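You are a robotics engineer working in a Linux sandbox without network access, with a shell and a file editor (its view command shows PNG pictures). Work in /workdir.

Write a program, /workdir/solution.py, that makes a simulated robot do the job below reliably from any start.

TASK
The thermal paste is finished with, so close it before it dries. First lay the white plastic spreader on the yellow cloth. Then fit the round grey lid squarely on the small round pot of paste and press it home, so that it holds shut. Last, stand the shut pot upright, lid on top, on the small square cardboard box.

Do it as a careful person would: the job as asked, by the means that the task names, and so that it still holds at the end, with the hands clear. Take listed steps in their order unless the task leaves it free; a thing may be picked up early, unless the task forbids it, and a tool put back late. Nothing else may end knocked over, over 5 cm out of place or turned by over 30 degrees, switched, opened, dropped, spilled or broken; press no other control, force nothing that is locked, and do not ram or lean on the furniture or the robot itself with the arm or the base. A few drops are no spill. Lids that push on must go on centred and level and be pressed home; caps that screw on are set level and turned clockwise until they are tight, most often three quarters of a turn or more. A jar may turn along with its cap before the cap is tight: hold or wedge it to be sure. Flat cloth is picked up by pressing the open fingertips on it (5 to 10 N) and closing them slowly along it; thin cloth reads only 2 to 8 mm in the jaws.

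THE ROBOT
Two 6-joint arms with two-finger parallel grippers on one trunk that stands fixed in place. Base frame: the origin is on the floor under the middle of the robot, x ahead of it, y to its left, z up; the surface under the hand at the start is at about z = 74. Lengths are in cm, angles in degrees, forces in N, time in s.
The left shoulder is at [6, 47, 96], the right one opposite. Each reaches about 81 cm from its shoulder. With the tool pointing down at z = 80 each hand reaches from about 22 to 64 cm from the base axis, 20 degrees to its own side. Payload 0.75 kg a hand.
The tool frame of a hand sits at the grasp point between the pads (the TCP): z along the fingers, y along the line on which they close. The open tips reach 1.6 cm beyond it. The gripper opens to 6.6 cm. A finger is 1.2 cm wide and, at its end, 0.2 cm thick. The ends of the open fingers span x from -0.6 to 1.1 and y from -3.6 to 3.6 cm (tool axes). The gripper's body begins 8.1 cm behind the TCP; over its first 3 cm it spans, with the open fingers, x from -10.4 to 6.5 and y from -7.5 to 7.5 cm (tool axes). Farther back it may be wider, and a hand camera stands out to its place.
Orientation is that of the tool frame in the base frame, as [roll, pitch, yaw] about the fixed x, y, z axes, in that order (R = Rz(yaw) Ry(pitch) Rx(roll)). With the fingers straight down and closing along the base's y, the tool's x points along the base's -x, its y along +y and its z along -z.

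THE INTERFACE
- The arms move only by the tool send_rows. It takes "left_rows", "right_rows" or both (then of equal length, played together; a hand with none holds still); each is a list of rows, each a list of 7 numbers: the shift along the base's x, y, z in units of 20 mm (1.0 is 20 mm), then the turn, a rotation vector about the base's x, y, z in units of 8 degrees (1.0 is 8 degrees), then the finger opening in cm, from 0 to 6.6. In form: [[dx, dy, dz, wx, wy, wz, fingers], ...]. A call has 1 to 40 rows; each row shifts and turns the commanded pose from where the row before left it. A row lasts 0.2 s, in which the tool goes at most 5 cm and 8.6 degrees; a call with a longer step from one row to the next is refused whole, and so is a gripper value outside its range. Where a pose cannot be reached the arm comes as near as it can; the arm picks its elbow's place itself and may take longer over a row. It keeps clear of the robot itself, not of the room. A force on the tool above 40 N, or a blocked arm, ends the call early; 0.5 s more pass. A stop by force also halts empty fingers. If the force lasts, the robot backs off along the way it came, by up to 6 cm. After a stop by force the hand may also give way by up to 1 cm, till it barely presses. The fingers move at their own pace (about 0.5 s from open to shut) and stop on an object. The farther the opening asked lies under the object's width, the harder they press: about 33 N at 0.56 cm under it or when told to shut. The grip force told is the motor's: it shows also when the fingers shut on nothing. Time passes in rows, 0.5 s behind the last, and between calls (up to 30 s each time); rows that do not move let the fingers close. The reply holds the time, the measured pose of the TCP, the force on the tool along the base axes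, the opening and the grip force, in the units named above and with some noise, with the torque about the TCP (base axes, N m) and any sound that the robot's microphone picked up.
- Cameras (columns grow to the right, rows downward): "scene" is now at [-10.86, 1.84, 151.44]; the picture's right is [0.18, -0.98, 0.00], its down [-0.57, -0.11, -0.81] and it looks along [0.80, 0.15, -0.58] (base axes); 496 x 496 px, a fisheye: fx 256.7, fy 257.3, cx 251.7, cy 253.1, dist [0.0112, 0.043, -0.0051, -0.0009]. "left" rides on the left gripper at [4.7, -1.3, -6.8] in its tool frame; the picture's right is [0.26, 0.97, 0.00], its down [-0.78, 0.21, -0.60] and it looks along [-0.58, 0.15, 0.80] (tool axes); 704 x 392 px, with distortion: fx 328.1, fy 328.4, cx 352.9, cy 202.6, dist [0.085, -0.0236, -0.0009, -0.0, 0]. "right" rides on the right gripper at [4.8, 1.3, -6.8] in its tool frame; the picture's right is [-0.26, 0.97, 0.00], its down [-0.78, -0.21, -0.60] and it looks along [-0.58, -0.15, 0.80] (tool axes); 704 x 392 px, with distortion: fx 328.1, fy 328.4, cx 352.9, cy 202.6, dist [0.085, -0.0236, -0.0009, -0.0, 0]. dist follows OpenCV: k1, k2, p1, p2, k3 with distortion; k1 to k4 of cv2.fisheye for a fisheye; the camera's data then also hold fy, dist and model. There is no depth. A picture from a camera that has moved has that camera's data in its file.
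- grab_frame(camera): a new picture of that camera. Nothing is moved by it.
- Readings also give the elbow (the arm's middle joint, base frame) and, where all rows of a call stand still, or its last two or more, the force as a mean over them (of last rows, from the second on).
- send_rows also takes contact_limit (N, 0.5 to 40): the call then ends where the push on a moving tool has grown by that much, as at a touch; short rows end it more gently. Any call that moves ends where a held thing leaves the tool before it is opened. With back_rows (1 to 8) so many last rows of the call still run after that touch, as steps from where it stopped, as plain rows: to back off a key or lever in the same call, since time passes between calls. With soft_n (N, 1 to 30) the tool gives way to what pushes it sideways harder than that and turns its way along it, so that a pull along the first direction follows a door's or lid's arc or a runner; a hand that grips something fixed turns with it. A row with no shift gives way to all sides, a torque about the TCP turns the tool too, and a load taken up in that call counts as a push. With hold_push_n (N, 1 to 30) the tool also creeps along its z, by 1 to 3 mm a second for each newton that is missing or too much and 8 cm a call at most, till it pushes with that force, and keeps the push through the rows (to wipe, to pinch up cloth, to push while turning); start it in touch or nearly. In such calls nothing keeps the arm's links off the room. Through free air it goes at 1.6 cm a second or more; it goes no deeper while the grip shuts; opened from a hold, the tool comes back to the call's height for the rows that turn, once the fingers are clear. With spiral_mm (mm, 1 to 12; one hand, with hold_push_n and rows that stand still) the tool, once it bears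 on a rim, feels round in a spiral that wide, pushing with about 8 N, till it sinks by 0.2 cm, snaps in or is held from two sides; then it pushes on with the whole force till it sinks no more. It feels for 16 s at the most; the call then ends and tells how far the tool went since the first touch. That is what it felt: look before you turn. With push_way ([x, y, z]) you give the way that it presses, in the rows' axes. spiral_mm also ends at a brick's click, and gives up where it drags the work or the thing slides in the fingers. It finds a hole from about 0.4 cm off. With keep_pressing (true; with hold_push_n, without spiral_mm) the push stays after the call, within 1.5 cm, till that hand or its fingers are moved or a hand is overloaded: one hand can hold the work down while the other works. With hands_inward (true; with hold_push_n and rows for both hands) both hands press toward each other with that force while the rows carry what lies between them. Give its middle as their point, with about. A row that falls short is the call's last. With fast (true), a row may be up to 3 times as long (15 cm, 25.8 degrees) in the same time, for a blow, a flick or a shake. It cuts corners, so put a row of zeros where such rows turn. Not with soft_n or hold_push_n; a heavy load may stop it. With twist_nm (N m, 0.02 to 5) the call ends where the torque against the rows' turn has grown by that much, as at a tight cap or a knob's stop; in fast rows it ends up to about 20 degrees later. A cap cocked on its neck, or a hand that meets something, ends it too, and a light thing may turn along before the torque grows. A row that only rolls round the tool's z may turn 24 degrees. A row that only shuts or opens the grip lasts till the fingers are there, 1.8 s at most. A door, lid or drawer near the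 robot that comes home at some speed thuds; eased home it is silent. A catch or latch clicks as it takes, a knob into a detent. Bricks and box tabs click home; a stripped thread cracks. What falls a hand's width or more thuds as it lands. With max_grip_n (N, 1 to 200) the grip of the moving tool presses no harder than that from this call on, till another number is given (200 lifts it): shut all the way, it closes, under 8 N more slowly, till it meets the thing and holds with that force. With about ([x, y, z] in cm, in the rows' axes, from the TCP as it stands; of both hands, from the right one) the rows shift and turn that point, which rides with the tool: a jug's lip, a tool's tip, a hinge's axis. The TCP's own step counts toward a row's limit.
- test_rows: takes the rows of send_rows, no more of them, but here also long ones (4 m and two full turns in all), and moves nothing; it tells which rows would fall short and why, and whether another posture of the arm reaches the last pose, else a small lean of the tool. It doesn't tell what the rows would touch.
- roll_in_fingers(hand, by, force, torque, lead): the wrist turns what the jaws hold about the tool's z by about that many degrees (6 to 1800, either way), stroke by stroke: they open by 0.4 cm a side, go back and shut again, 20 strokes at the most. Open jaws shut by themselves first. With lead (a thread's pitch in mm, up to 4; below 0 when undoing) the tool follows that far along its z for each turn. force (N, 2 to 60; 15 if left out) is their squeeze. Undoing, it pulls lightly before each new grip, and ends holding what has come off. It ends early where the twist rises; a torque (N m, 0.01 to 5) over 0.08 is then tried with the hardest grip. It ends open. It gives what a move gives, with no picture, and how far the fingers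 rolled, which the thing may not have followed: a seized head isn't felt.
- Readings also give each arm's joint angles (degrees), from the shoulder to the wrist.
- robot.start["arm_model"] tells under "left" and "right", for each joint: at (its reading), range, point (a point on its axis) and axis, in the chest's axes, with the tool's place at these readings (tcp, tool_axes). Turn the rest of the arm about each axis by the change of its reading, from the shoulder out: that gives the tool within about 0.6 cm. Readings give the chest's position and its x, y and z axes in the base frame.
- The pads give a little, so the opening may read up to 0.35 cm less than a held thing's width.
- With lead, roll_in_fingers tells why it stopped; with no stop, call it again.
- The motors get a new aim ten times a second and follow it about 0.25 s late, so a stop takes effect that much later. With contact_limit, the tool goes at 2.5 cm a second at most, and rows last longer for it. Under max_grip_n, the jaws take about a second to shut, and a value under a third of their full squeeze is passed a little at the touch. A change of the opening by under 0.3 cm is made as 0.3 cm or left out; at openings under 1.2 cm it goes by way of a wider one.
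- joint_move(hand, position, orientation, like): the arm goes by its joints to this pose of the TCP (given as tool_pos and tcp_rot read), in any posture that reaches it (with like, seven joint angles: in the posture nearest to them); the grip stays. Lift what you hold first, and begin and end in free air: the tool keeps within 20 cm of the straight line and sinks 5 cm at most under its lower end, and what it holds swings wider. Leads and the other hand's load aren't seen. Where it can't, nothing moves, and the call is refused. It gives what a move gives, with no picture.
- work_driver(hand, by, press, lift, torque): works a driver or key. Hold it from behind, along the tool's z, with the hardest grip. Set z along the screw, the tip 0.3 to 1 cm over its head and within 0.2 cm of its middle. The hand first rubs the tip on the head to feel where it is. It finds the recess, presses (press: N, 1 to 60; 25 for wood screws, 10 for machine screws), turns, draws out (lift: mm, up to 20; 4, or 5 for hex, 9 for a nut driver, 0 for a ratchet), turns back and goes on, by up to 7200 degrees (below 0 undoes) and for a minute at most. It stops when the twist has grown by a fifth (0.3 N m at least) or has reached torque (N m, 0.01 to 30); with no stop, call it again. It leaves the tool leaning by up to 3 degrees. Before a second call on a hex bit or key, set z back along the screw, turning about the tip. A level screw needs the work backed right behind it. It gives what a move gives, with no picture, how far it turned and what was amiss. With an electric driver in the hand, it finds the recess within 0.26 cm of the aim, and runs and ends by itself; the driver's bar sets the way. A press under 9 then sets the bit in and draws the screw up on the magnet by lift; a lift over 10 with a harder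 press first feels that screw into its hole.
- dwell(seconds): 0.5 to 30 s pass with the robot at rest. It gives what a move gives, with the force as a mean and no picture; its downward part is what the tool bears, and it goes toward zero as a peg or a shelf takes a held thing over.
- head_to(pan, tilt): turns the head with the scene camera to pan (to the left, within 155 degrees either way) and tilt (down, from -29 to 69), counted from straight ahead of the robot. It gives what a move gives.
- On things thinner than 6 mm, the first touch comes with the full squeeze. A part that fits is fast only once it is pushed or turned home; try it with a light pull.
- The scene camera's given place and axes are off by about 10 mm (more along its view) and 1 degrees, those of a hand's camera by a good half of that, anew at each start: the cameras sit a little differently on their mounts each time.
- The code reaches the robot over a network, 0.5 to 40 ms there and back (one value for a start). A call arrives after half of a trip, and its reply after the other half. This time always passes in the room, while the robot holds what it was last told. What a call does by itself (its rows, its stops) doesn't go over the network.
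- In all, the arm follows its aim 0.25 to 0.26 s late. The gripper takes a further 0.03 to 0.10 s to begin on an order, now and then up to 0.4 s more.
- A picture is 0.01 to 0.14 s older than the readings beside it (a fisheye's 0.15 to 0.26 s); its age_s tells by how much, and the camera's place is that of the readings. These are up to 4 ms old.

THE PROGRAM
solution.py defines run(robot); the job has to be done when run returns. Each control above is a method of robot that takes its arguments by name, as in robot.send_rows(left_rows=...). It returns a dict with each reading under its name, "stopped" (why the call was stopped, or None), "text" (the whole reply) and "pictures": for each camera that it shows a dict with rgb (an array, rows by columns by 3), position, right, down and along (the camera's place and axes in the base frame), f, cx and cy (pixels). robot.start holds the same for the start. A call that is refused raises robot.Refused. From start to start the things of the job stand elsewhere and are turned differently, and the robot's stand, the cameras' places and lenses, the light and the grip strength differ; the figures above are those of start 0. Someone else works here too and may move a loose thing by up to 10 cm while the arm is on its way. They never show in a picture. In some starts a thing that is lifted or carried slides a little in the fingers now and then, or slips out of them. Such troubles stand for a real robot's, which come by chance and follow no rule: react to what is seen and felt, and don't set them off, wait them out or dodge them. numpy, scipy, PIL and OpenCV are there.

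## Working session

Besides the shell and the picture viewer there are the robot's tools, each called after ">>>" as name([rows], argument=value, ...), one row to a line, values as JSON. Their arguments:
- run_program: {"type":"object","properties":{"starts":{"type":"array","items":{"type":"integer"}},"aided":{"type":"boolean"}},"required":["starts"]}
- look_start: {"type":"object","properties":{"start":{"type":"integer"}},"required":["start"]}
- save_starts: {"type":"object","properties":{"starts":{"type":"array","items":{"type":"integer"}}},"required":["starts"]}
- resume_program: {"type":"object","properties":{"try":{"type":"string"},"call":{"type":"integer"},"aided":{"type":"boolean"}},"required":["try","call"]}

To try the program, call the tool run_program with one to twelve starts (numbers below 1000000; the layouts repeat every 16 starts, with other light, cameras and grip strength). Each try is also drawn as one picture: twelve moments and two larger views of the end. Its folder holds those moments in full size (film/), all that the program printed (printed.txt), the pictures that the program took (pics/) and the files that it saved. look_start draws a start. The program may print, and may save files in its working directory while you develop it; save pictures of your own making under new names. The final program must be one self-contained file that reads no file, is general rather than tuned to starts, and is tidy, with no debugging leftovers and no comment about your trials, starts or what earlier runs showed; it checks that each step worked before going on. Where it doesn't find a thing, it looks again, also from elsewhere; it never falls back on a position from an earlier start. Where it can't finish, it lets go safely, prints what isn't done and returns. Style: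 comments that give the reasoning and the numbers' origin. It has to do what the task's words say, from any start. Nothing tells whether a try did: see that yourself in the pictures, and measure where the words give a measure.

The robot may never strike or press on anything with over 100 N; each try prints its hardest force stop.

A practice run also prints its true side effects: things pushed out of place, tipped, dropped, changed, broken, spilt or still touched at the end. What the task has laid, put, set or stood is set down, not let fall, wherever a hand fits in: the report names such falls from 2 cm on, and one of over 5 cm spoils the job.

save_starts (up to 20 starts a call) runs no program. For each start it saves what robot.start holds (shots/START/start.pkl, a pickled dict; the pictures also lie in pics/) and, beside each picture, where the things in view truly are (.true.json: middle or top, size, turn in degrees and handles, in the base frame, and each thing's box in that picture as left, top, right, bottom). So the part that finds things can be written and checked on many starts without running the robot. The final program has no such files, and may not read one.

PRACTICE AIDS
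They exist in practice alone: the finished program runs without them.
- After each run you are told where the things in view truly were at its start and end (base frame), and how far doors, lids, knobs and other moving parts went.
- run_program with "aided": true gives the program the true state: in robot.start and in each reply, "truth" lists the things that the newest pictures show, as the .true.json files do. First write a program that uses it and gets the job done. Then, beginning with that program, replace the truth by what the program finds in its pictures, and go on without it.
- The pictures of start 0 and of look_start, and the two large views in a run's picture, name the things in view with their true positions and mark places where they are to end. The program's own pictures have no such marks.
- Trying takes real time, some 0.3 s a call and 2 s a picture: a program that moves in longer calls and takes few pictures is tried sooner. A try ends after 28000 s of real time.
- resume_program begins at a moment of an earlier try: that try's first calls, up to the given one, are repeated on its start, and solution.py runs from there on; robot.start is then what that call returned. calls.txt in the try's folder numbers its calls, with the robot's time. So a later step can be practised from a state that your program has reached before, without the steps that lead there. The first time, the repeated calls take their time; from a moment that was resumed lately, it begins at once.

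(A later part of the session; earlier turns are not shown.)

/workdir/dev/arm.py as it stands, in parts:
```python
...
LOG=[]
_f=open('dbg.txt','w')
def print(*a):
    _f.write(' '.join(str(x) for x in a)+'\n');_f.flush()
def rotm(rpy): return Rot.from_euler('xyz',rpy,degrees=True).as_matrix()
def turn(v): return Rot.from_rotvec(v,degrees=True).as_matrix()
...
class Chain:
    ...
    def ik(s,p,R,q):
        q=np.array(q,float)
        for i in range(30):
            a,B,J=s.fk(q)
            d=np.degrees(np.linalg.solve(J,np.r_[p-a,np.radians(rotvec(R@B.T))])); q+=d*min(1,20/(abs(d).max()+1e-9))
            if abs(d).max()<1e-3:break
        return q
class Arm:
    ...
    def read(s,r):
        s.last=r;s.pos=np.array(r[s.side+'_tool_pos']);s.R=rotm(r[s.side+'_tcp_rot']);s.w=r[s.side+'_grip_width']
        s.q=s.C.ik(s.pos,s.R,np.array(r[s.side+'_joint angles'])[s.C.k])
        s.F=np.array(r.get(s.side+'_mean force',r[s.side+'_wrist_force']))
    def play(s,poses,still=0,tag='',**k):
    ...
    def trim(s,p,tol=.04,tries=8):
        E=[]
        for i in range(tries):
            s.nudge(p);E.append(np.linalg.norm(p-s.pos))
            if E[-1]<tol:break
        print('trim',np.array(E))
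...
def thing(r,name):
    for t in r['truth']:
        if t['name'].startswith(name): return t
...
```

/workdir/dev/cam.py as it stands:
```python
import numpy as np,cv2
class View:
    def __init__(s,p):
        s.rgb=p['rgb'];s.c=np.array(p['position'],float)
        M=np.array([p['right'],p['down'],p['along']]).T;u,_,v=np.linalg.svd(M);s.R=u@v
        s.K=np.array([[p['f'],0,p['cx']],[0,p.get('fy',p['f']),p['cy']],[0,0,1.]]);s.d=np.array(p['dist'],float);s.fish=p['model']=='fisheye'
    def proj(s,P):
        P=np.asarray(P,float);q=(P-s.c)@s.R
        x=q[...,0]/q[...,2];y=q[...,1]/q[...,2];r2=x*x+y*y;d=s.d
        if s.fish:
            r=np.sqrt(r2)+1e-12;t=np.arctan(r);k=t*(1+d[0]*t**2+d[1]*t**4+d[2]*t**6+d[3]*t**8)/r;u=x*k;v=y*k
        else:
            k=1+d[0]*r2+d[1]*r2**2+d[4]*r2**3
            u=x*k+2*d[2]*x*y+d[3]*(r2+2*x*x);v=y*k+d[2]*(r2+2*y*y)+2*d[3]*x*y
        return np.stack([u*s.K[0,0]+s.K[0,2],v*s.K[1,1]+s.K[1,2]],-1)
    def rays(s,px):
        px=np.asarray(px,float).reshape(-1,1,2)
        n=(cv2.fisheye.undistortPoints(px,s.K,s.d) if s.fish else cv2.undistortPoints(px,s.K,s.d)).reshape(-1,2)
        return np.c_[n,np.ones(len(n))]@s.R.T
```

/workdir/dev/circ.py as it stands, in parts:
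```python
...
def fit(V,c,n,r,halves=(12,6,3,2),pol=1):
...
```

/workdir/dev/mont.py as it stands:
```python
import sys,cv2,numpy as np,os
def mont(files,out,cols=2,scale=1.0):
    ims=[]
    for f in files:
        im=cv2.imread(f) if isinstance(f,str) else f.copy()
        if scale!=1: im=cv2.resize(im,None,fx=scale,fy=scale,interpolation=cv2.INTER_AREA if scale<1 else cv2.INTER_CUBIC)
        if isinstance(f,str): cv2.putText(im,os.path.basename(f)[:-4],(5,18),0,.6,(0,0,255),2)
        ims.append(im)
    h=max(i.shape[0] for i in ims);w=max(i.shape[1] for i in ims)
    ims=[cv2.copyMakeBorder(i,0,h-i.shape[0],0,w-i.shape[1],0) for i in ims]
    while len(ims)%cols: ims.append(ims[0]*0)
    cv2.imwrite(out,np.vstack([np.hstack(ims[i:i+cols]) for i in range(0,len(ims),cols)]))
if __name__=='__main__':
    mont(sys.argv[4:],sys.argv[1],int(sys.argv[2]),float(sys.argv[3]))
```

```bash
cd /workdir; cat > dev/off.py <<'E'
import pickle,re,numpy as np,os
src=open('/workdir/dev/arm.py').read().replace("_f=open('dbg.txt','w')","_f=__import__('sys').stdout")
exec(src)
def load(run):
    return pickle.load(open(f'/workdir/runs/{run}/log.pkl','rb'))
E
python3 - <<'E'
import sys;sys.path.insert(0,'dev')
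from off import *
for run in ['009_start9']:
    L=load(run);st=L[0][3];C=Chain(st,'right');prev=None
    for i,(t,cp,cR,r) in enumerate(L):
        if 'right_tool_pos' not in r or cp is None or i<3: 
            if t: print(i,t)
            continue
        q=C.ik(np.array(r['right_tool_pos']),rotm(r['right_tcp_rot']),np.array(r['right_joint angles'])[C.k]);qc=C.ik(cp,cR,q)
        if prev is not None and 40<i<125: print(i,'dc',(qc-prev[1])[[0,1,2,4]],'dq',(q-prev[0])[[0,1,2,4]],'lag',(qc-q)[:5],'z',r['right_tool_pos'][2],'F',r['right_wrist_force'][2])
        prev=q,qc
E
sed -n 60,90p runs/009_start9/calls.txt | cut -c1-100
```

```text
0 start
5 tips
7 tips
9 tips
12 pot of
14 pot of
16 pot of
18 pot of
20 pot of
22 pot of
24 pot of
26 lid of
28 lid of
30 lid of
32 lid of
34 lid of
36 lid of
38 lid of
41 dc [-0.24 -0.03  0.   -0.12] dq [ 0.   -0.01 -0.08  0.08] lag [ 0.14 -0.96 -1.21 -0.4   0.15] z 82.01 F -7.0
42 dc [-0.04  0.72 -0.04 -0.05] dq [-0.24  0.02 -0.11 -0.15] lag [ 0.34 -0.26 -1.13 -0.94  0.25] z 82.04 F -2.0
43 dc [-0.    1.73 -0.11  0.84] dq [-0.03  0.13  0.    0.62] lag [ 0.37  1.34 -1.25 -0.75  0.47] z 81.94 F 2.7
44 dc [-0.2  -2.38  0.   -0.65] dq [ 0.02 -0.18  0.11 -0.62] lag [ 0.15 -0.86 -1.35 -0.53  0.44] z 82.03 F -5.6
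45 dc [-0.15  2.26  0.    0.01] dq [-0.12  0.01 -0.04  0.05] lag [ 0.12  1.39 -1.31 -0.52  0.4 ] z 82.04 F 4.6
46 dc [-0.09  0.04 -0.    0.24] dq [-0.24  0.26 -0.09  0.08] lag [ 0.28  1.18 -1.23 -0.72  0.57] z 81.88 F 2.0
47 dc [ 0.   -2.22 -0.02  0.11] dq [-0.11 -0.04  0.05  0.04] lag [ 0.39 -1.   -1.3  -0.76  0.63] z 81.89 F -7.4
48 dc [ 0.3   8.5   1.84 -8.49] dq [ 0.07  6.4   1.31 -8.44] lag [ 0.62  1.09 -0.77 -1.02  0.58] z 76.44 F 6.2
49 dc [-0.35 -2.18 -0.36  0.53] dq [-0.3   0.03 -0.04  0.53] lag [ 0.56 -1.13 -1.09 -1.1   0.58] z 76.43 F -8.9
50 dc [ 0.26 -0.06 -0.04 -0.06] dq [ 0.04 -0.05 -0.01  0.08] lag [ 0.78 -1.14 -1.12 -1.08  0.43] z 76.47 F -7.9
51 dc [ 0.07 -0.03 -0.01 -0.07] dq [ 0.15 -0.04  0.03 -0.09] lag [ 0.69 -1.12 -1.16 -0.97  0.45] z 76.49 F -8.8
52 dc [-0.25  0.66  0.   -0.06] dq [ 0.   -0.05  0.02 -0.18] lag [ 0.44 -0.41 -1.18 -0.86  0.57] z 76.52 F -4.1
53 dc [-0.01  1.53  0.    0.12] dq [ 0.03 -0.    0.   -0.02] lag [ 0.4   1.12 -1.18 -0.73  0.71] z 76.52 F 3.4
54 dc [0.1  0.02 0.   0.07] dq [ 0.04  0.03  0.14 -0.08] lag [ 0.46  1.1  -1.33 -0.83  0.86] z 76.44 F 2.6
55 dc [-0.08 -2.3   0.   -0.14] dq [-0.   -0.2   0.06  0.25] lag [ 0.38 -1.   -1.39 -0.96  0.48] z 76.57 F -8.9
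56 dc [-0.06  2.2   0.   -0.33] dq [-0.   -0.   -0.05 -0.56] lag [ 0.32  1.2  -1.34 -0.96  0.71] z 76.59 F 3.5
57 lid of
58 dc [-0.05  0.3   0.   -0.  ] dq [-0.08  0.01  0.01 -0.12] lag [ 0.35  1.49 -1.36 -0.97  0.83] z 76.58 F 5.0
59 dc [0.1  0.01 0.   0.1 ] dq [-0.01  0.16 -0.03  0.29] lag [ 0.47  1.34 -1.32 -0.98  0.64] z 76.47 F 3.8
60 dc [ 0.    0.16  0.   -0.26] dq [ 0.01  0.11 -0.01 -0.  ] lag [ 0.46  1.39 -1.32 -0.92  0.39] z 76.39 F 5.4
61 dc [ 0.    0.11  0.   -0.27] dq [-0.02  0.14 -0.04 -0.1 ] lag [ 0.48  1.36 -1.28 -0.92  0.22] z 76.3 F 5.1
62 dc [ 0.    0.14  0.   -0.23] dq [ 0.04  0.2  -0.03 -0.17] lag [ 0.44  1.3  -1.25 -0.93  0.15] z 76.16 F 5.4
63 dc [ 0.01  0.2   0.   -0.23] dq [-0.01  0.12  0.04 -0.07] lag [ 0.46  1.37 -1.29 -0.9  -0.01] z 76.05 F 5.6
64 dc [ 0.    0.12  0.   -0.35] dq [ 0.01  0.06 -0.1  -0.77] lag [ 0.45  1.43 -1.19 -0.97  0.4 ] z 76.04 F 5.6
65 dc [-0.14  0.06  0.    0.79] dq [-0.    0.14  0.13 -0.08] lag [ 0.32  1.35 -1.32 -0.9   1.27] z 75.88 F 3.2
66 dc [ 0.12  0.15  0.   -0.01] dq [0.02 0.04 0.02 0.04] lag [ 0.42  1.45 -1.34 -0.87  1.22] z 75.84 F 4.1
67 dc [-0.12  0.04  0.   -0.3 ] dq [-0.06  0.08 -0.    0.04] lag [ 0.36  1.42 -1.33 -0.99  0.88] z 75.78 F 4.2
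68 dc [ 0.1  -2.56  0.    0.41] dq [-0.02 -0.06  0.07  0.71] lag [ 0.47 -1.08 -1.41 -1.04  0.58] z 75.8 F -9.4
69 dc [-0.  0. -0.  0.] dq [ 0.04 -0.28 -0.08  0.03] lag [ 0.43 -0.81 -1.33 -0.84  0.55] z 76.04 F -2.5
70 gripped
71 dc [ 0.63 -5.26 -1.02  5.9 ] dq [ 0.7  -5.15 -0.77  5.75] lag [ 0.36 -0.92 -1.58 -0.77  0.7 ] z 80.29 F -8.8
72 held
73 dc [ 8.63 -9.77 16.85 -6.68] dq [  8.51 -10.06  15.73  -5.73] lag [ 0.48 -0.63 -0.45 -0.56 -0.24] z 81.26 F -5.9
74 dc [ 0.17  2.33 -0.32 -0.07] dq [ 0.25  0.05  0.23 -0.68] lag [ 0.4   1.65 -1.   -0.61  0.37] z 81.14 F 5.6
75 dc [-0.2   0.12  0.    0.45] dq [0.04 0.06 0.14 0.01] lag [ 0.16  1.71 -1.14 -0.61  0.81] z 81.05 F 5.3
76 dc [-0.08  0.04  0.   -0.24] dq [-0.16  0.1   0.05 -0.04] lag [ 0.24  1.66 -1.18 -0.61  0.62] z 80.97 F 3.0
77 over
78 dc [-0.06  2.02  0.95 -2.46] dq [-0.02  2.01  0.35 -1.67] lag [ 0.2   1.66 -0.59 -0.85 -0.17] z 79.52 F 5.8
79 dc [-0.14 -2.36 -0.29 -0.59] dq [-0.19  0.   -0.01 -1.1 ] lag [ 0.25 -0.71 -0.87 -0.55  0.34] z 79.52 F -7.8
80 dc [ 0.32 -0.05 -0.01  0.82] dq [ 0.06 -0.08  0.03  0.85] lag [ 0.52 -0.68 -0.92 -0.69  0.31] z 79.56 F -8.4
81 dc [ 0.12  0.7   0.   -0.51] dq [ 0.1  -0.05  0.06 -0.41] lag [ 0.54  0.06 -0.97 -0.84  0.21] z 79.57 F -3.1
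82 dc [ 0.04 -0.    0.   -0.07] dq [ 0.04 -0.   -0.02  0.02] lag [ 0.53  0.07 -0.95 -0.69  0.12] z 79.58 F -3.3
83 dc [ 0.06 -0.    0.   -0.02] dq [ 0.01 -0.03  0.02  0.01] lag [ 0.58  0.09 -0.97 -0.84  0.08] z 79.59 F -4.1
84 dc [ 0.04  1.6   0.   -0.07] dq [ 0.06  0.03 -0.05 -0.48] lag [ 0.55  1.66 -0.92 -0.84  0.5 ] z 79.59 F 6.3
85 dc [-0.09  0.03  0.    0.4 ] dq [0.05 0.16 0.1  0.14] lag [ 0.41  1.53 -1.02 -0.54  0.76] z 79.45 F 3.5
86 dc [ 0.19 -2.4   0.    0.07] dq [ 0.26 -0.13  0.05  0.58] lag [ 0.34 -0.73 -1.07 -0.54  0.25] z 79.52 F -9.5
87 over
88 dc [-0.6   3.57 -0.57 -1.3 ] dq [-0.32  1.3  -0.18 -1.22] lag [ 0.06  1.53 -1.46 -0.25  0.16] z 78.73 F 4.5
89 dc [ 0.33 -0.68  0.27  0.05] dq [ 0.02 -0.02  0.04 -0.11] lag [ 0.38  0.87 -1.23 -0.67  0.33] z 78.73 F 0.4
90 dc [-0.4  -0.02  0.04  0.05] dq [-0.22  0.04 -0.02 -0.02] lag [ 0.2   0.81 -1.17 -0.82  0.4 ] z 78.71 F 0.6
91 dc [ 0.2   0.   -0.    0.09] dq [-0.01  0.01 -0.02  0.01] lag [ 0.41  0.8  -1.15 -0.52  0.48] z 78.71 F 1.2
92 dc [ 0.03  0.   -0.    0.1 ] dq [ 0.11 -0.02  0.04 -0.02] lag [ 0.34  0.82 -1.19 -0.52  0.6 ] z 78.71 F 1.2
93 dc [-0.24  0.   -0.    0.05] dq [-0.06  0.04 -0.05  0.11] lag [ 0.16  0.78 -1.14 -0.52  0.54] z 78.7 F 0.4
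94 over
95 dc [ 0.    1.43  0.74 -1.31] dq [ 0.01  0.75  0.38 -1.12] lag [ 0.15  1.46 -0.78 -0.52  0.35] z 78.08 F 6.5
96 dc [ 0.07 -2.4  -0.23 -0.17] dq [-0.05 -0.37  0.12 -0.56] lag [ 0.27 -0.57 -1.12 -0.67  0.73] z 78.28 F -7.9
97 dc [0.   2.15 0.   0.11] dq [ 0.    0.04 -0.02  0.28] lag [ 0.26  1.54 -1.1  -0.52  0.57] z 78.26 F 6.0
98 dc [ 0.    0.07  0.   -0.09] dq [ 0.01  0.05 -0.06  0.11] lag [ 0.26  1.56 -1.04 -0.52  0.37] z 78.25 F 5.3
99 dc [ 0.    0.06  0.   -0.02] dq [-0.   -0.    0.03 -0.03] lag [ 0.26  1.63 -1.07 -0.52  0.38] z 78.24 F 4.9
100 dc [ 0.    0.04  0.   -0.09] dq [-0.    0.01  0.04 -0.05] lag [ 0.26  1.65 -1.11 -0.52  0.33] z 78.22 F 5.2
101 over
102 dc [ 0.   -2.49  0.    0.41] dq [-0.07 -0.27 -0.04  0.31] lag [ 0.34 -0.57 -1.08 -0.67  0.44] z 78.41 F -7.5
103 dc [-0.04  2.66  0.   -0.52] dq [-0.11  0.39 -0.02 -0.47] lag [ 0.41  1.7  -1.05 -0.83  0.39] z 78.16 F 5.1
104 dc [-0.11  0.05  0.    0.17] dq [ 0.    0.2  -0.01  0.01] lag [ 0.29  1.55 -1.04 -0.52  0.55] z 78.03 F 4.5
105 dc [ 0.   -2.26  0.    0.06] dq [-0.09 -0.17  0.05  0.41] lag [ 0.38 -0.55 -1.1  -0.51  0.19] z 78.12 F -9.3
106 dc [ 0.08  0.63 -0.   -0.38] dq [ 0.07 -0.01  0.03 -0.52] lag [ 0.38  0.1  -1.13 -0.36  0.33] z 78.12 F -3.5
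107 dc [ 0.07 -0.    0.    0.07] dq [-0.03 -0.   -0.03  0.03] lag [ 0.48  0.1  -1.1  -0.67  0.37] z 78.13 F -5.2
108 dc [-0.12  1.72  0.   -0.19] dq [-0.07  0.24 -0.02 -0.31] lag [ 0.43  1.57 -1.08 -0.84  0.5 ] z 77.98 F 6.0
109 dc [-0.31  0.24  0.   -0.02] dq [-0.2   0.35  0.01 -0.05] lag [ 0.31  1.47 -1.08 -0.52  0.53] z 77.75 F 5.6
110 dc [ 0.29  0.35  0.   -0.34] dq [ 0.02  0.01  0.01 -0.02] lag [ 0.58  1.8  -1.09 -0.52  0.21] z 77.74 F 9.9
111 dc [ 0.18 -3.31  0.    1.1 ] dq [ 0.33 -0.66 -0.01  0.78] lag [ 0.44 -0.84 -1.08 -0.65  0.53] z 78.18 F -9.5
112 dc [-0.32 -0.19  0.    0.04] dq [-0.01 -0.14 -0.08  0.42] lag [ 0.12 -0.9  -1.   -0.66  0.15] z 78.3 F -10.7
113 dc [-0.15 -0.05 -0.   -0.17] dq [-0.22 -0.33 -0.02 -0.16] lag [ 0.19 -0.63 -0.98 -0.52  0.13] z 78.52 F -7.5
114 dc [ 0.3   2.45 -0.02 -0.02] dq [ 0.14  0.42 -0.01 -0.21] lag [ 0.36  1.41 -0.99 -0.52  0.32] z 78.25 F 4.9
115 dc [-0.29 -2.28 -0.01  0.18] dq [-0.09 -0.26  0.04 -0.08] lag [ 0.16 -0.61 -1.04 -0.67  0.57] z 78.41 F -9.3
116 dc [-0.07  2.14  0.    0.11] dq [-0.06  0.02 -0.04  0.22] lag [ 0.16  1.51 -1.   -0.51  0.46] z 78.41 F 5.1
117 dc [ 0.07  0.06 -0.   -0.05] dq [-0.   -0.    0.03 -0.03] lag [ 0.23  1.57 -1.04 -0.51  0.44] z 78.4 F 3.9
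118 dc [ 0.    0.42  0.   -0.5 ] dq [-0.01  0.49  0.03 -0.32] lag [ 0.24  1.5  -1.07 -0.52  0.27] z 78.07 F 5.9
119 dc [ 0.   -2.2   0.   -0.06] dq [-0.09 -0.03 -0.05 -0.01] lag [ 0.33 -0.67 -1.02 -0.83  0.22] z 78.11 F -10.0
120 dc [-0.01  2.41  0.   -0.15] dq [ 0.03  0.03  0.33 -0.36] lag [ 0.29  1.71 -1.34 -0.53  0.43] z 77.98 F 3.8
121 dc [-0.17  0.03  0.04 -0.59] dq [-0.04  0.13 -0.04 -0.19] lag [ 0.15  1.61 -1.26 -0.52  0.03] z 77.91 F 5.7
122 dc [ 0.07  0.13  0.   -0.27] dq [-0.13  0.17 -0.   -0.36] lag [ 0.35  1.57 -1.26 -0.85  0.12] z 77.8 F 6.2
123 dc [-0.03  0.17  0.   -0.16] dq [-0.02  0.05 -0.01 -0.34] lag [ 0.34  1.69 -1.25 -0.53  0.3 ] z 77.77 F 5.3
124 dc [-0.02  0.05  0.    0.33] dq [-0.   -0.02  0.03 -0.02] lag [ 0.32  1.76 -1.28 -0.52  0.65] z 77.77 F 4.7
60 77.8 s send_rows
61 78.8 s send_rows
62 79.7 s send_rows
63 80.6 s send_rows
64 81.5 s send_rows
65 82.4 s send_rows
66 83.3 s send_rows
67 84.2 s send_rows
68 85.2 s send_rows
69 87.1 s send_rows
70 87.1 s grab_frame
71 88.6 s send_rows
72 88.6 s grab_frame
73 90.5 s send_rows
74 91.5 s send_rows
75 92.4 s send_rows
76 93.3 s send_rows
77 93.3 s grab_frame
78 94.2 s send_rows
79 95.1 s send_rows
80 96.0 s send_rows
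81 97.0 s send_rows
82 97.9 s send_rows
83 98.8 s send_rows
84 99.7 s send_rows
85 100.6 s send_rows
86 101.5 s send_rows
87 101.5 s grab_frame
88 102.5 s send_rows
89 103.4 s send_rows
90 104.3 s send_rows
```

```bash
cd /workdir; cat > dev/e7.py <<'E'
def az(p): return np.degrees(np.arctan2(p[1]+47,p[0]-6))
def tr(A,n):
    t=thing(A.last,n) ; return (t['centre'],t['tilt']) if t else None
def main(robot):
    print(list(robot.start.keys()))
    L=pickle.load(open('/workdir/runs/009_start9/log.pkl','rb'))
    st=dict(L[0][3]);st.update(L[100][3]);robot.start=st
    A=Arm(robot,'right');A.cp,A.cR=L[100][1],L[100][2];A.g=0
    mid=np.array([.3,.45,-1.1,-.6,.45,0]);band=np.array([.12,1.1,.3,.2,.25,.2]);A.lag={1:mid+band,-1:mid-band}
    u=turn([0,0,az(A.pos)])
    p=A.pos+u@OFF
    A.trim(p,tol=.08);print(tr(A,'lid'),tr(A,'pot'))
    r=A.play([],3,hold_push_n=20,spiral_mm=4);print(r['text']);print(tr(A,'lid'),tr(A,'pot'))
OFF=np.array([0.0,0.25,0])
E
cat dev/arm.py dev/e7.py > solution.py
```

```text
(no output)
```

>>> resume_program(try="009_start9", call=100, aided=true)

```text
start 9: the program ran to its end; ended at 131 s after 2 calls; force stops 0; side effects: paste lid is still touched; picture: runs/010_start9/film.png
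truly, at the start (base frame, cm): paste spreader middle [45.8, -14.2, 74.2], turned 54.0 degrees; yellow lint-free cloth middle [40.5, 3.7, 74.1], its own corners [[32.3, -4.6, 74.1], [47.7, -4.5, 74.1], [48.2, 11.0, 74.1], [32.8, 10.9, 74.1]], 100% lying open; pot of thermal paste middle [37.6, -26.3, 74.9], turned 172.0 degrees; boxed cooler middle [70.9, -30.5, 78.5], turned 93.0 degrees; lid of the paste pot middle [46.0, -29.0, 74.3], turned 0.0 degrees; network card middle [57.2, -49.9, 75.1], turned 0.0 degrees; usb stick middle [66.0, -13.0, 74.4], turned 0.0 degrees; yellow-tagged hard disk middle [58.8, 7.5, 75.3], turned 90.0 degrees; dusting brush middle [71.0, -51.7, 74.6], turned 90.0 degrees; white-tagged hard disk middle [58.8, 19.5, 75.3], turned 90.0 degrees
truly, at the end (base frame, cm): paste spreader middle [45.8, -14.2, 74.2], turned 54.0 degrees; yellow lint-free cloth middle [40.5, 3.7, 74.1], its own corners [[32.3, -4.6, 74.1], [47.7, -4.5, 74.1], [48.2, 11.0, 74.1], [32.8, 10.9, 74.1]], 100% lying open; pot of thermal paste middle [37.8, -26.2, 74.9], turned 173.0 degrees; boxed cooler middle [70.9, -30.5, 78.5], turned 93.0 degrees; lid of the paste pot middle [37.9, -25.9, 76.1], turned 2.0 degrees; usb stick middle [66.0, -13.0, 74.4], turned 0.0 degrees; network card middle [57.2, -49.9, 75.1], turned 0.0 degrees; yellow-tagged hard disk middle [58.8, 7.5, 75.3], turned 90.0 degrees; dusting brush middle [71.0, -51.7, 74.6], turned 90.0 degrees; eight gigabyte memory module middle [55.0, -65.0, 74.4], turned 0.0 degrees; screw dish middle [56.0, 53.0, 74.9], turned 0.0 degrees
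truly, parts that move: bottle of cleaning alcohol trigger turns from 0 (shut) to 20 (open) degrees: -0 at the start, -0 to -0 on the way, -0 at the end
```

```bash
cd /workdir; ls runs | tail -2; cat runs/$(ls runs | tail -1)/dbg.txt
```

```text
009_start9
010_start9
['stopped', 'text', 'clock', 'left_tool_pos', 'left_tcp_rot', 'left_wrist_force', 'left_moment', 'left_grip_width', 'left_gripper_force', 'left_joint angles', 'left_elbow', 'right_tool_pos', 'right_tcp_rot', 'right_wrist_force', 'right_moment', 'right_grip_width', 'right_gripper_force', 'right_joint angles', 'right_elbow', "right joints allow a turn about the tool's z of", 'chest position', 'chest axes', 'head pan, tilt', 'truth', 'pictures', 'arm_model']
trim [0.08]
([37.5, -26.1, 76.7], 1) ([37.6, -26.3, 74.9], 0)
clock: 131.2
left_tool_pos: [27.42, 38.44, 105.87]
left_tcp_rot: [-178.8, 0.4, -179.9]
left_wrist_force: [0.8, -0.1, 0.0]
left_mean force: [0.46, -0.28, 0.08]
left_moment: [-0.01, -0.01, 0.02]
left_grip_width: 6.6
left_gripper_force: 0.1
left_joint angles: [20.9, -24.8, 0.0, 114.6, 1.0, 89.5, 21.0]
left_elbow: [-0.7, 49.61, 125.69]
right_tool_pos: [37.78, -26.07, 77.54]
right_tcp_rot: [179.9, 1.6, -145.1]
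right_wrist_force: [-8.5, -2.4, 12.6]
right_mean force: [0.28, 0.18, 13.31]
right_moment: [0.07, -0.29, -0.16]
right_grip_width: 4.12
right_gripper_force: 32.9
right_joint angles: [33.3, 25.5, 0.0, 114.7, 0.3, 38.2, -1.8]
right_elbow: [21.28, -37.01, 120.53]
right joints allow a turn about the tool's z of: [170.0, -170.0]
the right tool went since the first touch: [0.11, 0.0, -0.17]
chest position: [-0.01, -0.0, 96.0]
chest axes: [[1.0, 0.0, 0.0002], [0.0, 1.0, -0.0001], [-0.0002, 0.0001, 1.0]]
head pan, tilt: [-16.4, 36.2]
([37.9, -25.9, 76.1], 6) ([37.8, -26.2, 74.9], 0)
```

```bash
cd /workdir; cat > dev/v1.py <<'E'
import sys;sys.path.insert(0,'/workdir/dev')
from off import *
import cv2
from scipy.optimize import least_squares
from cam import View
from mont import mont
def tips():
    out={}
    for run in ['003_start5','007_start16','007_start17','009_start6','009_start9']:
        L=load(run);last=None;out[run]=[]
        for e in L:
            r=e[-1];t=e[0]
            if 'right_tool_pos' in r:last=r
            if (t=='tips' or (run.startswith('003') and t.startswith('g'))) and 'right' in r.get('pictures',{}):
                out[run].append((r['pictures']['right'],last))
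    return out
def toolview(pic,r):
    V=View(pic);R=rotm(r['right_tcp_rot']);p=np.array(r['right_tool_pos'])
    V.c=(V.c-p)@R;V.R=R.T@V.R;return V
def finger(w,m):
    hx,t,a,b,c,d=m;S=[]
    for s in(-1,1):
        A=np.array([hx,s*(w/2+t),1.6]);B=np.array([hx,s*w/2,1.6]);C=np.array([-hx,s*w/2,1.6])
        segs=[(A+1.5*np.array([a,s*b,-1]),A,10),(A,B,2),(B,C,8),(C,C+1.5*np.array([c,s*d,-1]),10)]
        for p,q,n in segs:
            k=((np.arange(n)+.5)/n*.8+.1)[:,None];P=p+(q-p)*k
            S.append(np.stack([P,P+(q-p)/np.linalg.norm(q-p)*.02*s],1))
    return np.vstack(S)
def edges(V,S,half):
    px=V.proj(S[:,0]);tg=V.proj(S[:,1])-px;nm=np.c_[-tg[:,1],tg[:,0]];nm/=np.linalg.norm(nm,axis=1)[:,None]
    s=np.arange(-half,half+.01,.25);P=(px[:,None]+s[None,:,None]*nm[:,None]).astype(np.float32)
    im=cv2.GaussianBlur(V.rgb.astype(np.float32),(0,0),.8)
    f=lambda P:cv2.remap(im,P[...,0].astype(np.float32),P[...,1].astype(np.float32),cv2.INTER_CUBIC,borderMode=cv2.BORDER_REPLICATE)
    g=(f(P+nm[:,None]*.7)-f(P-nm[:,None]*.7))[...,:2].mean(2)
    k=g.argmax(1);i=np.arange(len(k));return P[i,k],nm,g[i,k]
if __name__=='__main__':
    D=tips();data=[]
    for n,(run,l) in enumerate(D.items()):
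        for pic,r in l:
            w=r['right_grip_width']
            if 1.5<w<5.7: data.append((n,toolview(pic,r),w))
    print([(n,w) for n,V,w in data]);print(data[0][1].c,data[0][1].R)
    import copy
    def view(V,x):
        W=copy.copy(V);W.c=V.c+x[:3];W.R=turn(x[3:6])@V.R;return W
    x=np.r_[.5,.15,.25,.4,0,0,np.zeros(30)]
    for h in(45,25,12,6,3,3):
        E=[edges(view(V,x[6+6*n:]),finger(w,x[:6]),h) for n,V,w in data]
        def f(x):
            o=[]
            for (n,V,w),(e,nm,g) in zip(data,E):
                o.append(((view(V,x[6+6*n:]).proj(finger(w,x[:6])[:,0])-e)*nm).sum(1)*(g>8))
            return np.r_[np.concatenate(o),(x[6:].reshape(-1,6)/[1,1,1,.6,.6,.6]).ravel()*.5,(x[:6]-[.5,.15,.25,.4,0,0])/(.01 if h>20 else .3)]
        o=least_squares(f,x,loss='soft_l1',f_scale=max(.3,h/10));x=o.x;print(h,x[:6].round(3).tolist(),np.median(abs(o.fun)))
    print(x[6:].reshape(-1,6))
    ims=[]
    for n,V,w in data[2:]:
        im=cv2.resize(V.rgb[...,::-1],None,fx=2,fy=2,interpolation=cv2.INTER_CUBIC)
        for p in view(V,x[6+6*n:]).proj(finger(w,x[:6])[:,0]): cv2.circle(im,tuple((p*2+.5).round().astype(int).tolist()),1,(0,0,255),-1)
        ims.append(im[160:560,360:1060])
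    mont(ims[:9],'pics/m.png',3,.8)
E
python3 dev/v1.py
```

```text
[(0, 5.51), (0, 4.21), (0, 2.99), (0, 2.02), (1, 2.53), (2, 2.55), (3, 4.41), (3, 2.01), (4, 4.39), (4, 2.0)]
[ 4.76  1.21 -6.88] [[-0.26 -0.78 -0.58]
 [ 0.97 -0.21 -0.15]
 [-0.   -0.6   0.8 ]]
45 [0.506, 0.304, 0.269, 0.401, -0.106, 0.052] 0.5399719910037544
25 [0.518, 0.157, 0.248, 0.403, -0.159, 0.054] 0.33298573313262947
12 [0.499, 0.156, 0.165, 0.521, -0.339, 0.093] 0.22640504107934872
6 [0.499, 0.153, 0.163, 0.528, -0.359, 0.097] 0.22945752937631525
3 [0.501, 0.154, 0.167, 0.515, -0.353, 0.096] 0.24117719134035448
3 [0.5, 0.154, 0.165, 0.523, -0.351, 0.095] 0.24409364957893068
[[-1.04 -0.3   1.24 -0.01  0.48 -0.31]
 [-0.45  0.58 -0.03 -0.1   0.01 -0.02]
 [-0.16  0.53  0.22 -0.08  0.1  -0.12]
 [-0.18 -0.07 -0.19  1.38 -0.1   1.17]
 [-0.15  0.48 -0.57 -0.48 -0.14  0.21]]
```

View /workdir/pics/m.png

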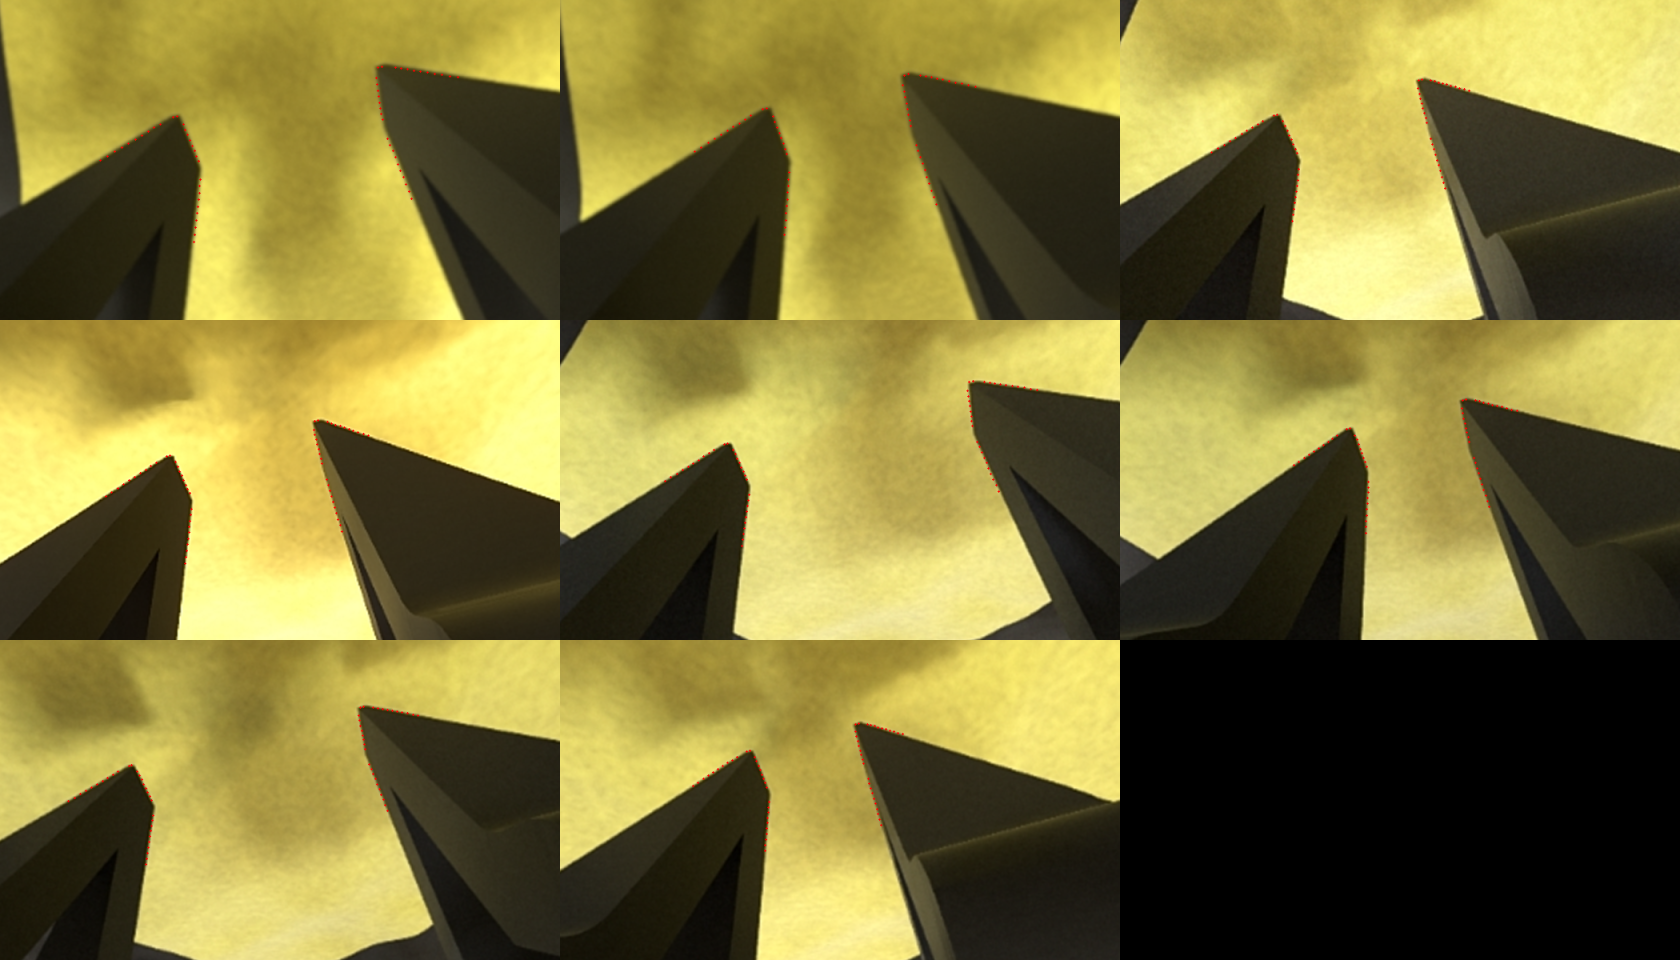

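```bash
cd /workdir; cat > dev/v2.py <<'E'
from v1 import *
from circ import ring
import circ
M={'007_start16':[-0.45,0.58,-0.03,-0.1,0.01,-0.02],'007_start17':[-0.16,0.53,0.22,-0.08,0.1,-0.12],'009_start6':[-0.18,-0.07,-0.19,1.38,-0.1,1.17],'009_start9':[-0.15,0.48,-0.57,-0.48,-0.14,0.21]}
out={}
for run in M:
    L=load(run);x=np.array(M[run]);rows=[]
    for t,cp,cR,r in L:
        if 'right_tool_pos' in r:last=r
        if t in('pot of','lid of') :
            V=toolview(r['pictures']['right'],last);V.c=V.c+x[:3];V.R=turn(x[3:])@V.R
            R=rotm(last['right_tcp_rot']);p=np.array(last['right_tool_pos']);V.c=p+R@V.c;V.R=R@V.R
            th=thing(L[0][3],t);c=np.r_[th['centre'][:2],th['foot_top_z'][1]];rad=th['size'][0]/2
            best=None
            for dx in(-.8,0,.8):
              for dy in(-.8,0,.8):
                o=circ.fit(V,c+[dx,dy,0],np.array([0,0,1.]),rad,(14,8,4,2,2),1)
                if best is None or o[2]/o[3]**4<best[2]/best[3]**4:best=o
            n=best[1];tilt=np.degrees(np.cross(n,[0,0,1]))
            az=np.degrees(np.arctan2(p[1]+47,p[0]-6))
            print(run[-2:],t,'q',np.array(last['right_joint angles'])[[1,3,5,6]].round(),'dz %.1f'%(p[2]-c[2]),'err',best[0]-c,'tilt arm',(tilt@turn([0,0,az]))[:2].round(1),'tool',(tilt@R).round(1),'res %.2f %.2f'%best[2:])
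            rows.append((t,p,R,best[0],n,c,last['right_joint angles']))
    out[run]=rows
pickle.dump(out,open('/tmp/circ.pkl','wb'))
E
python3 dev/v2.py
```

```text
16 pot of q [  4. 121.  54.   0.] dz 12.5 err [ 0.52 -0.01  0.36] tilt arm [2.2 0.1] tool [-2.2  0.1  0. ] res 0.02 1.00
16 pot of q [ 15. 124.  41.   1.] dz 5.1 err [0.2  0.34 0.35] tilt arm [ 1.5 -0. ] tool [-1.5 -0.   0. ] res 0.05 1.00
16 pot of q [ 23. 117.  41.  -0.] dz 2.5 err [0.21 0.34 0.25] tilt arm [1.7 0.1] tool [-1.7  0.1 -0. ] res 0.20 1.00
16 lid of q [ -8. 136.  41.   1.] dz 13.7 err [ 0.41 -0.22  0.16] tilt arm [ 2.  -0.1] tool [-2.  -0.1  0.4] res 0.02 1.00
16 lid of q [  6. 139.  25.  -0.] dz 6.1 err [0.2  0.28 0.09] tilt arm [1.7 0.1] tool [-1.6  0.1  0.3] res 0.03 1.00
16 lid of q [ 14. 134.  23.  -1.] dz 3.8 err [0.2  0.32 0.1 ] tilt arm [ 1.5 -0. ] tool [-1.5 -0.   0.3] res 0.08 1.00
17 pot of q [20. 97. 63. -1.] dz 12.7 err [0.09 0.64 0.51] tilt arm [-1.1  1. ] tool [1.1 1.  0. ] res 0.01 1.00
17 pot of q [29. 99. 52. -1.] dz 5.0 err [0.17 0.37 0.39] tilt arm [-0.6  1.3] tool [0.6 1.3 0. ] res 0.03 1.00
17 pot of q [37. 90. 53. -0.] dz 2.4 err [0.07 0.39 0.27] tilt arm [-0.7  1.3] tool [0.7 1.3 0. ] res 0.19 1.00
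17 lid of q [  7. 117.  46.  -1.] dz 14.2 err [0.36 0.57 0.31] tilt arm [-1.1  1.8] tool [ 1.1  1.8 -0.2] res 0.02 1.00
17 lid of q [ 18. 120.  33.  -0.] dz 6.3 err [0.33 0.19 0.34] tilt arm [-0.8  1.5] tool [ 0.8  1.5 -0.1] res 0.02 1.00
17 lid of q [ 26. 113.  32.  -0.] dz 3.5 err [0.24 0.19 0.24] tilt arm [-0.6  1.4] tool [ 0.6  1.4 -0.1] res 0.03 1.00
t6 pot of q [ 23. 111.  46.  -0.] dz 4.8 err [0.24 0.39 0.41] tilt arm [0.9 0.9] tool [-0.9  0.9  0. ] res 0.21 1.00
t6 pot of q [ 13. 113.  54.  -0.] dz 10.3 err [0.45 0.23 0.49] tilt arm [0.8 0.7] tool [-0.7  0.7 -0. ] res 0.01 1.00
t6 pot of q [ 25. 108.  47.  64.] dz 4.4 err [ 0.03 -0.03  0.38] tilt arm [-0.6 -0.3] tool [ 0.  -0.6  0. ] res 0.20 1.00
t6 pot of q [ 25. 108.  48. -64.] dz 4.3 err [0.02 0.68 0.43] tilt arm [0.1 2.3] tool [-2.1  1.   0. ] res 0.05 1.00
t6 pot of q [  28.  102.   50. -122.] dz 4.2 err [-0.42  0.67  0.39] tilt arm [-1.7  2.5] tool [-3.   0.2  0.1] res 0.17 1.00
t6 pot of q [ 15. 132.   7.  -8.] dz 4.3 err [0.31 0.23 0.69] tilt arm [-0.6  0.9] tool [ 0.5  0.9 -0.2] res 0.04 1.00
t6 pot of q [34. 94. 65.  8.] dz 4.1 err [0.13 0.32 0.27] tilt arm [-12.   15.6] tool [12.2 15.5  0.6] res 0.29 0.87
t6 lid of q [ 22. 114.  44.   0.] dz 5.2 err [0.38 0.1  0.06] tilt arm [1.  1.1] tool [-1.   1.1 -0. ] res 0.18 1.00
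t6 lid of q [ 11. 116.  53.   0.] dz 11.4 err [ 0.56 -0.07  0.09] tilt arm [0.5 1.2] tool [-0.5  1.2 -0. ] res 0.01 1.00
t6 lid of q [ 23. 112.  45.  64.] dz 5.4 err [ 0.01 -0.19  0.06] tilt arm [-0.6 -0.7] tool [-0.3 -0.8  0. ] res 0.13 1.00
t6 lid of q [ 23. 111.  46. -64.] dz 5.4 err [0.3  0.57 0.06] tilt arm [-0.2  2.4] tool [-2.1  1.3  0.1] res 0.03 1.00
t6 lid of q [  26.  106.   48. -122.] dz 5.3 err [-0.17  0.7   0.07] tilt arm [-1.7  2.4] tool [-2.9  0.2  0.1] res 0.03 1.00
t6 lid of q [ 14. 135.   6.  -6.] dz 5.4 err [ 0.35 -0.03  0.38] tilt arm [-0.6  0.7] tool [ 0.5  0.7 -0.3] res 0.04 1.00
t6 lid of q [32. 98. 64.  5.] dz 5.2 err [ 0.35  0.24 -0.12] tilt arm [1.6 0.6] tool [-1.5  0.6 -0.4] res 0.02 1.00
t6 lid of q [ 29. 111.  40. -24.] dz 1.8 err [0.2  0.35 0.08] tilt arm [0.9 1. ] tool [-1.2  0.6  0. ] res 0.19 0.95
t9 pot of q [ 18. 119.  42.  -1.] dz 4.8 err [0.17 0.05 0.21] tilt arm [-0.4 -1.3] tool [ 0.4 -1.3 -0. ] res 0.03 1.00
t9 pot of q [  9. 120.  52.  -1.] dz 10.3 err [-0.15  0.03  0.21] tilt arm [ 7.  45.7] tool [-7.6 45.6 -0.2] res 0.03 1.00
t9 pot of q [ 21. 116.  43.  64.] dz 4.6 err [ 0.28 -0.29  0.21] tilt arm [-0.5 -1.1] tool [-0.8 -1.   0. ] res 0.19 1.00
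t9 pot of q [ 21. 115.  44. -64.] dz 4.3 err [-0.14  0.2   0.29] tilt arm [-0.3 -1.3] tool [ 1.2 -0.4 -0. ] res 0.01 1.00
t9 pot of q [  24.  110.   46. -122.] dz 4.1 err [-0.42 -0.03  0.29] tilt arm [-0.6 -1. ] tool [0.6 1.  0. ] res 0.02 1.00
t9 pot of q [ 12. 138.   5. -11.] dz 4.4 err [0.25 0.08 0.24] tilt arm [ 0.2 -1.1] tool [-0.2 -1.1  0.1] res 0.02 1.00
t9 pot of q [ 30. 102.  61.  10.] dz 4.1 err [ 0.01 -0.09  0.26] tilt arm [ 4.7 26.8] tool [-4.3 26.3 -5.4] res 0.21 0.85
t9 lid of q [ 29. 103.  49.   1.] dz 4.6 err [ 0.2   0.06 -0.07] tilt arm [-0.6 -1.6] tool [ 0.6 -1.6  0. ] res 0.03 1.00
t9 lid of q [ 18. 105.  57.   0.] dz 11.3 err [ 0.06  0.13 -0.12] tilt arm [-0.7 -0.9] tool [ 0.7 -0.9  0. ] res 0.03 1.00
t9 lid of q [ 29. 101.  50.  63.] dz 5.4 err [ 0.24 -0.32 -0.04] tilt arm [-0.8 -1.2] tool [-0.7 -1.3  0. ] res 0.02 1.00
t9 lid of q [ 30. 100.  50. -64.] dz 5.2 err [-0.12  0.27 -0.01] tilt arm [-0.5 -1.1] tool [ 1.2 -0.1 -0. ] res 0.19 1.00
t9 lid of q [  33.   94.   54. -122.] dz 5.3 err [-0.42  0.08  0.06] tilt arm [-0.6 -0.9] tool [ 0.4  1.  -0. ] res 0.02 1.00
t9 lid of q [ 19. 125.  10.  -5.] dz 5.5 err [ 0.33 -0.02 -0.08] tilt arm [ 0.3 -1.1] tool [-0.2 -1.1  0.1] res 0.02 1.00
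t9 lid of q [38. 85. 69.  4.] dz 5.1 err [0.13 0.04 0.01] tilt arm [-0.5 -1.6] tool [ 0.4 -1.6  0.2] res 0.01 1.00
t9 lid of q [ 35.  98.  46. -10.] dz 1.9 err [ 0.27  0.09 -0.02] tilt arm [-0.5 -1.3] tool [ 0.7 -1.2 -0. ] res 0.16 1.00
```

```bash
cd /workdir; cat > dev/v3.py <<'E'
from v1 import *
M={'007_start16':[-0.45,0.58,-0.03,-0.1,0.01,-0.02],'007_start17':[-0.16,0.53,0.22,-0.08,0.1,-0.12]}
ims=[]
for run in M:
    L=load(run);x=np.array(M[run])
    for t,cp,cR,r in L:
        if 'right_tool_pos' in r:last=r
        if t=='spreader':
            V=toolview(r['pictures']['right'],last);V.c=V.c+x[:3];V.R=turn(x[3:])@V.R
            R=rotm(last['right_tcp_rot']);p=np.array(last['right_tool_pos']);V.c=p+R@V.c;V.R=R@V.R
            th=thing(L[0][3],'paste spreader');g=np.mgrid[-2:2:160j,-6:6:480j]
            P=np.stack([g[1],-g[0],0*g[0]],-1)@turn([0,0,th['yaw']]).T+np.r_[th['centre'][:2],74.5]
            px=V.proj(P).astype(np.float32);im=cv2.remap(V.rgb[...,::-1],px[...,0],px[...,1],cv2.INTER_CUBIC)
            for k in range(0,480,40):im[:6,k]=255;im[k//3*0+k%160,:6]=255
            ims.append(im)
mont(ims,'pics/m.png',3)
E
python3 dev/v3.py
```

```text
(no output)
```

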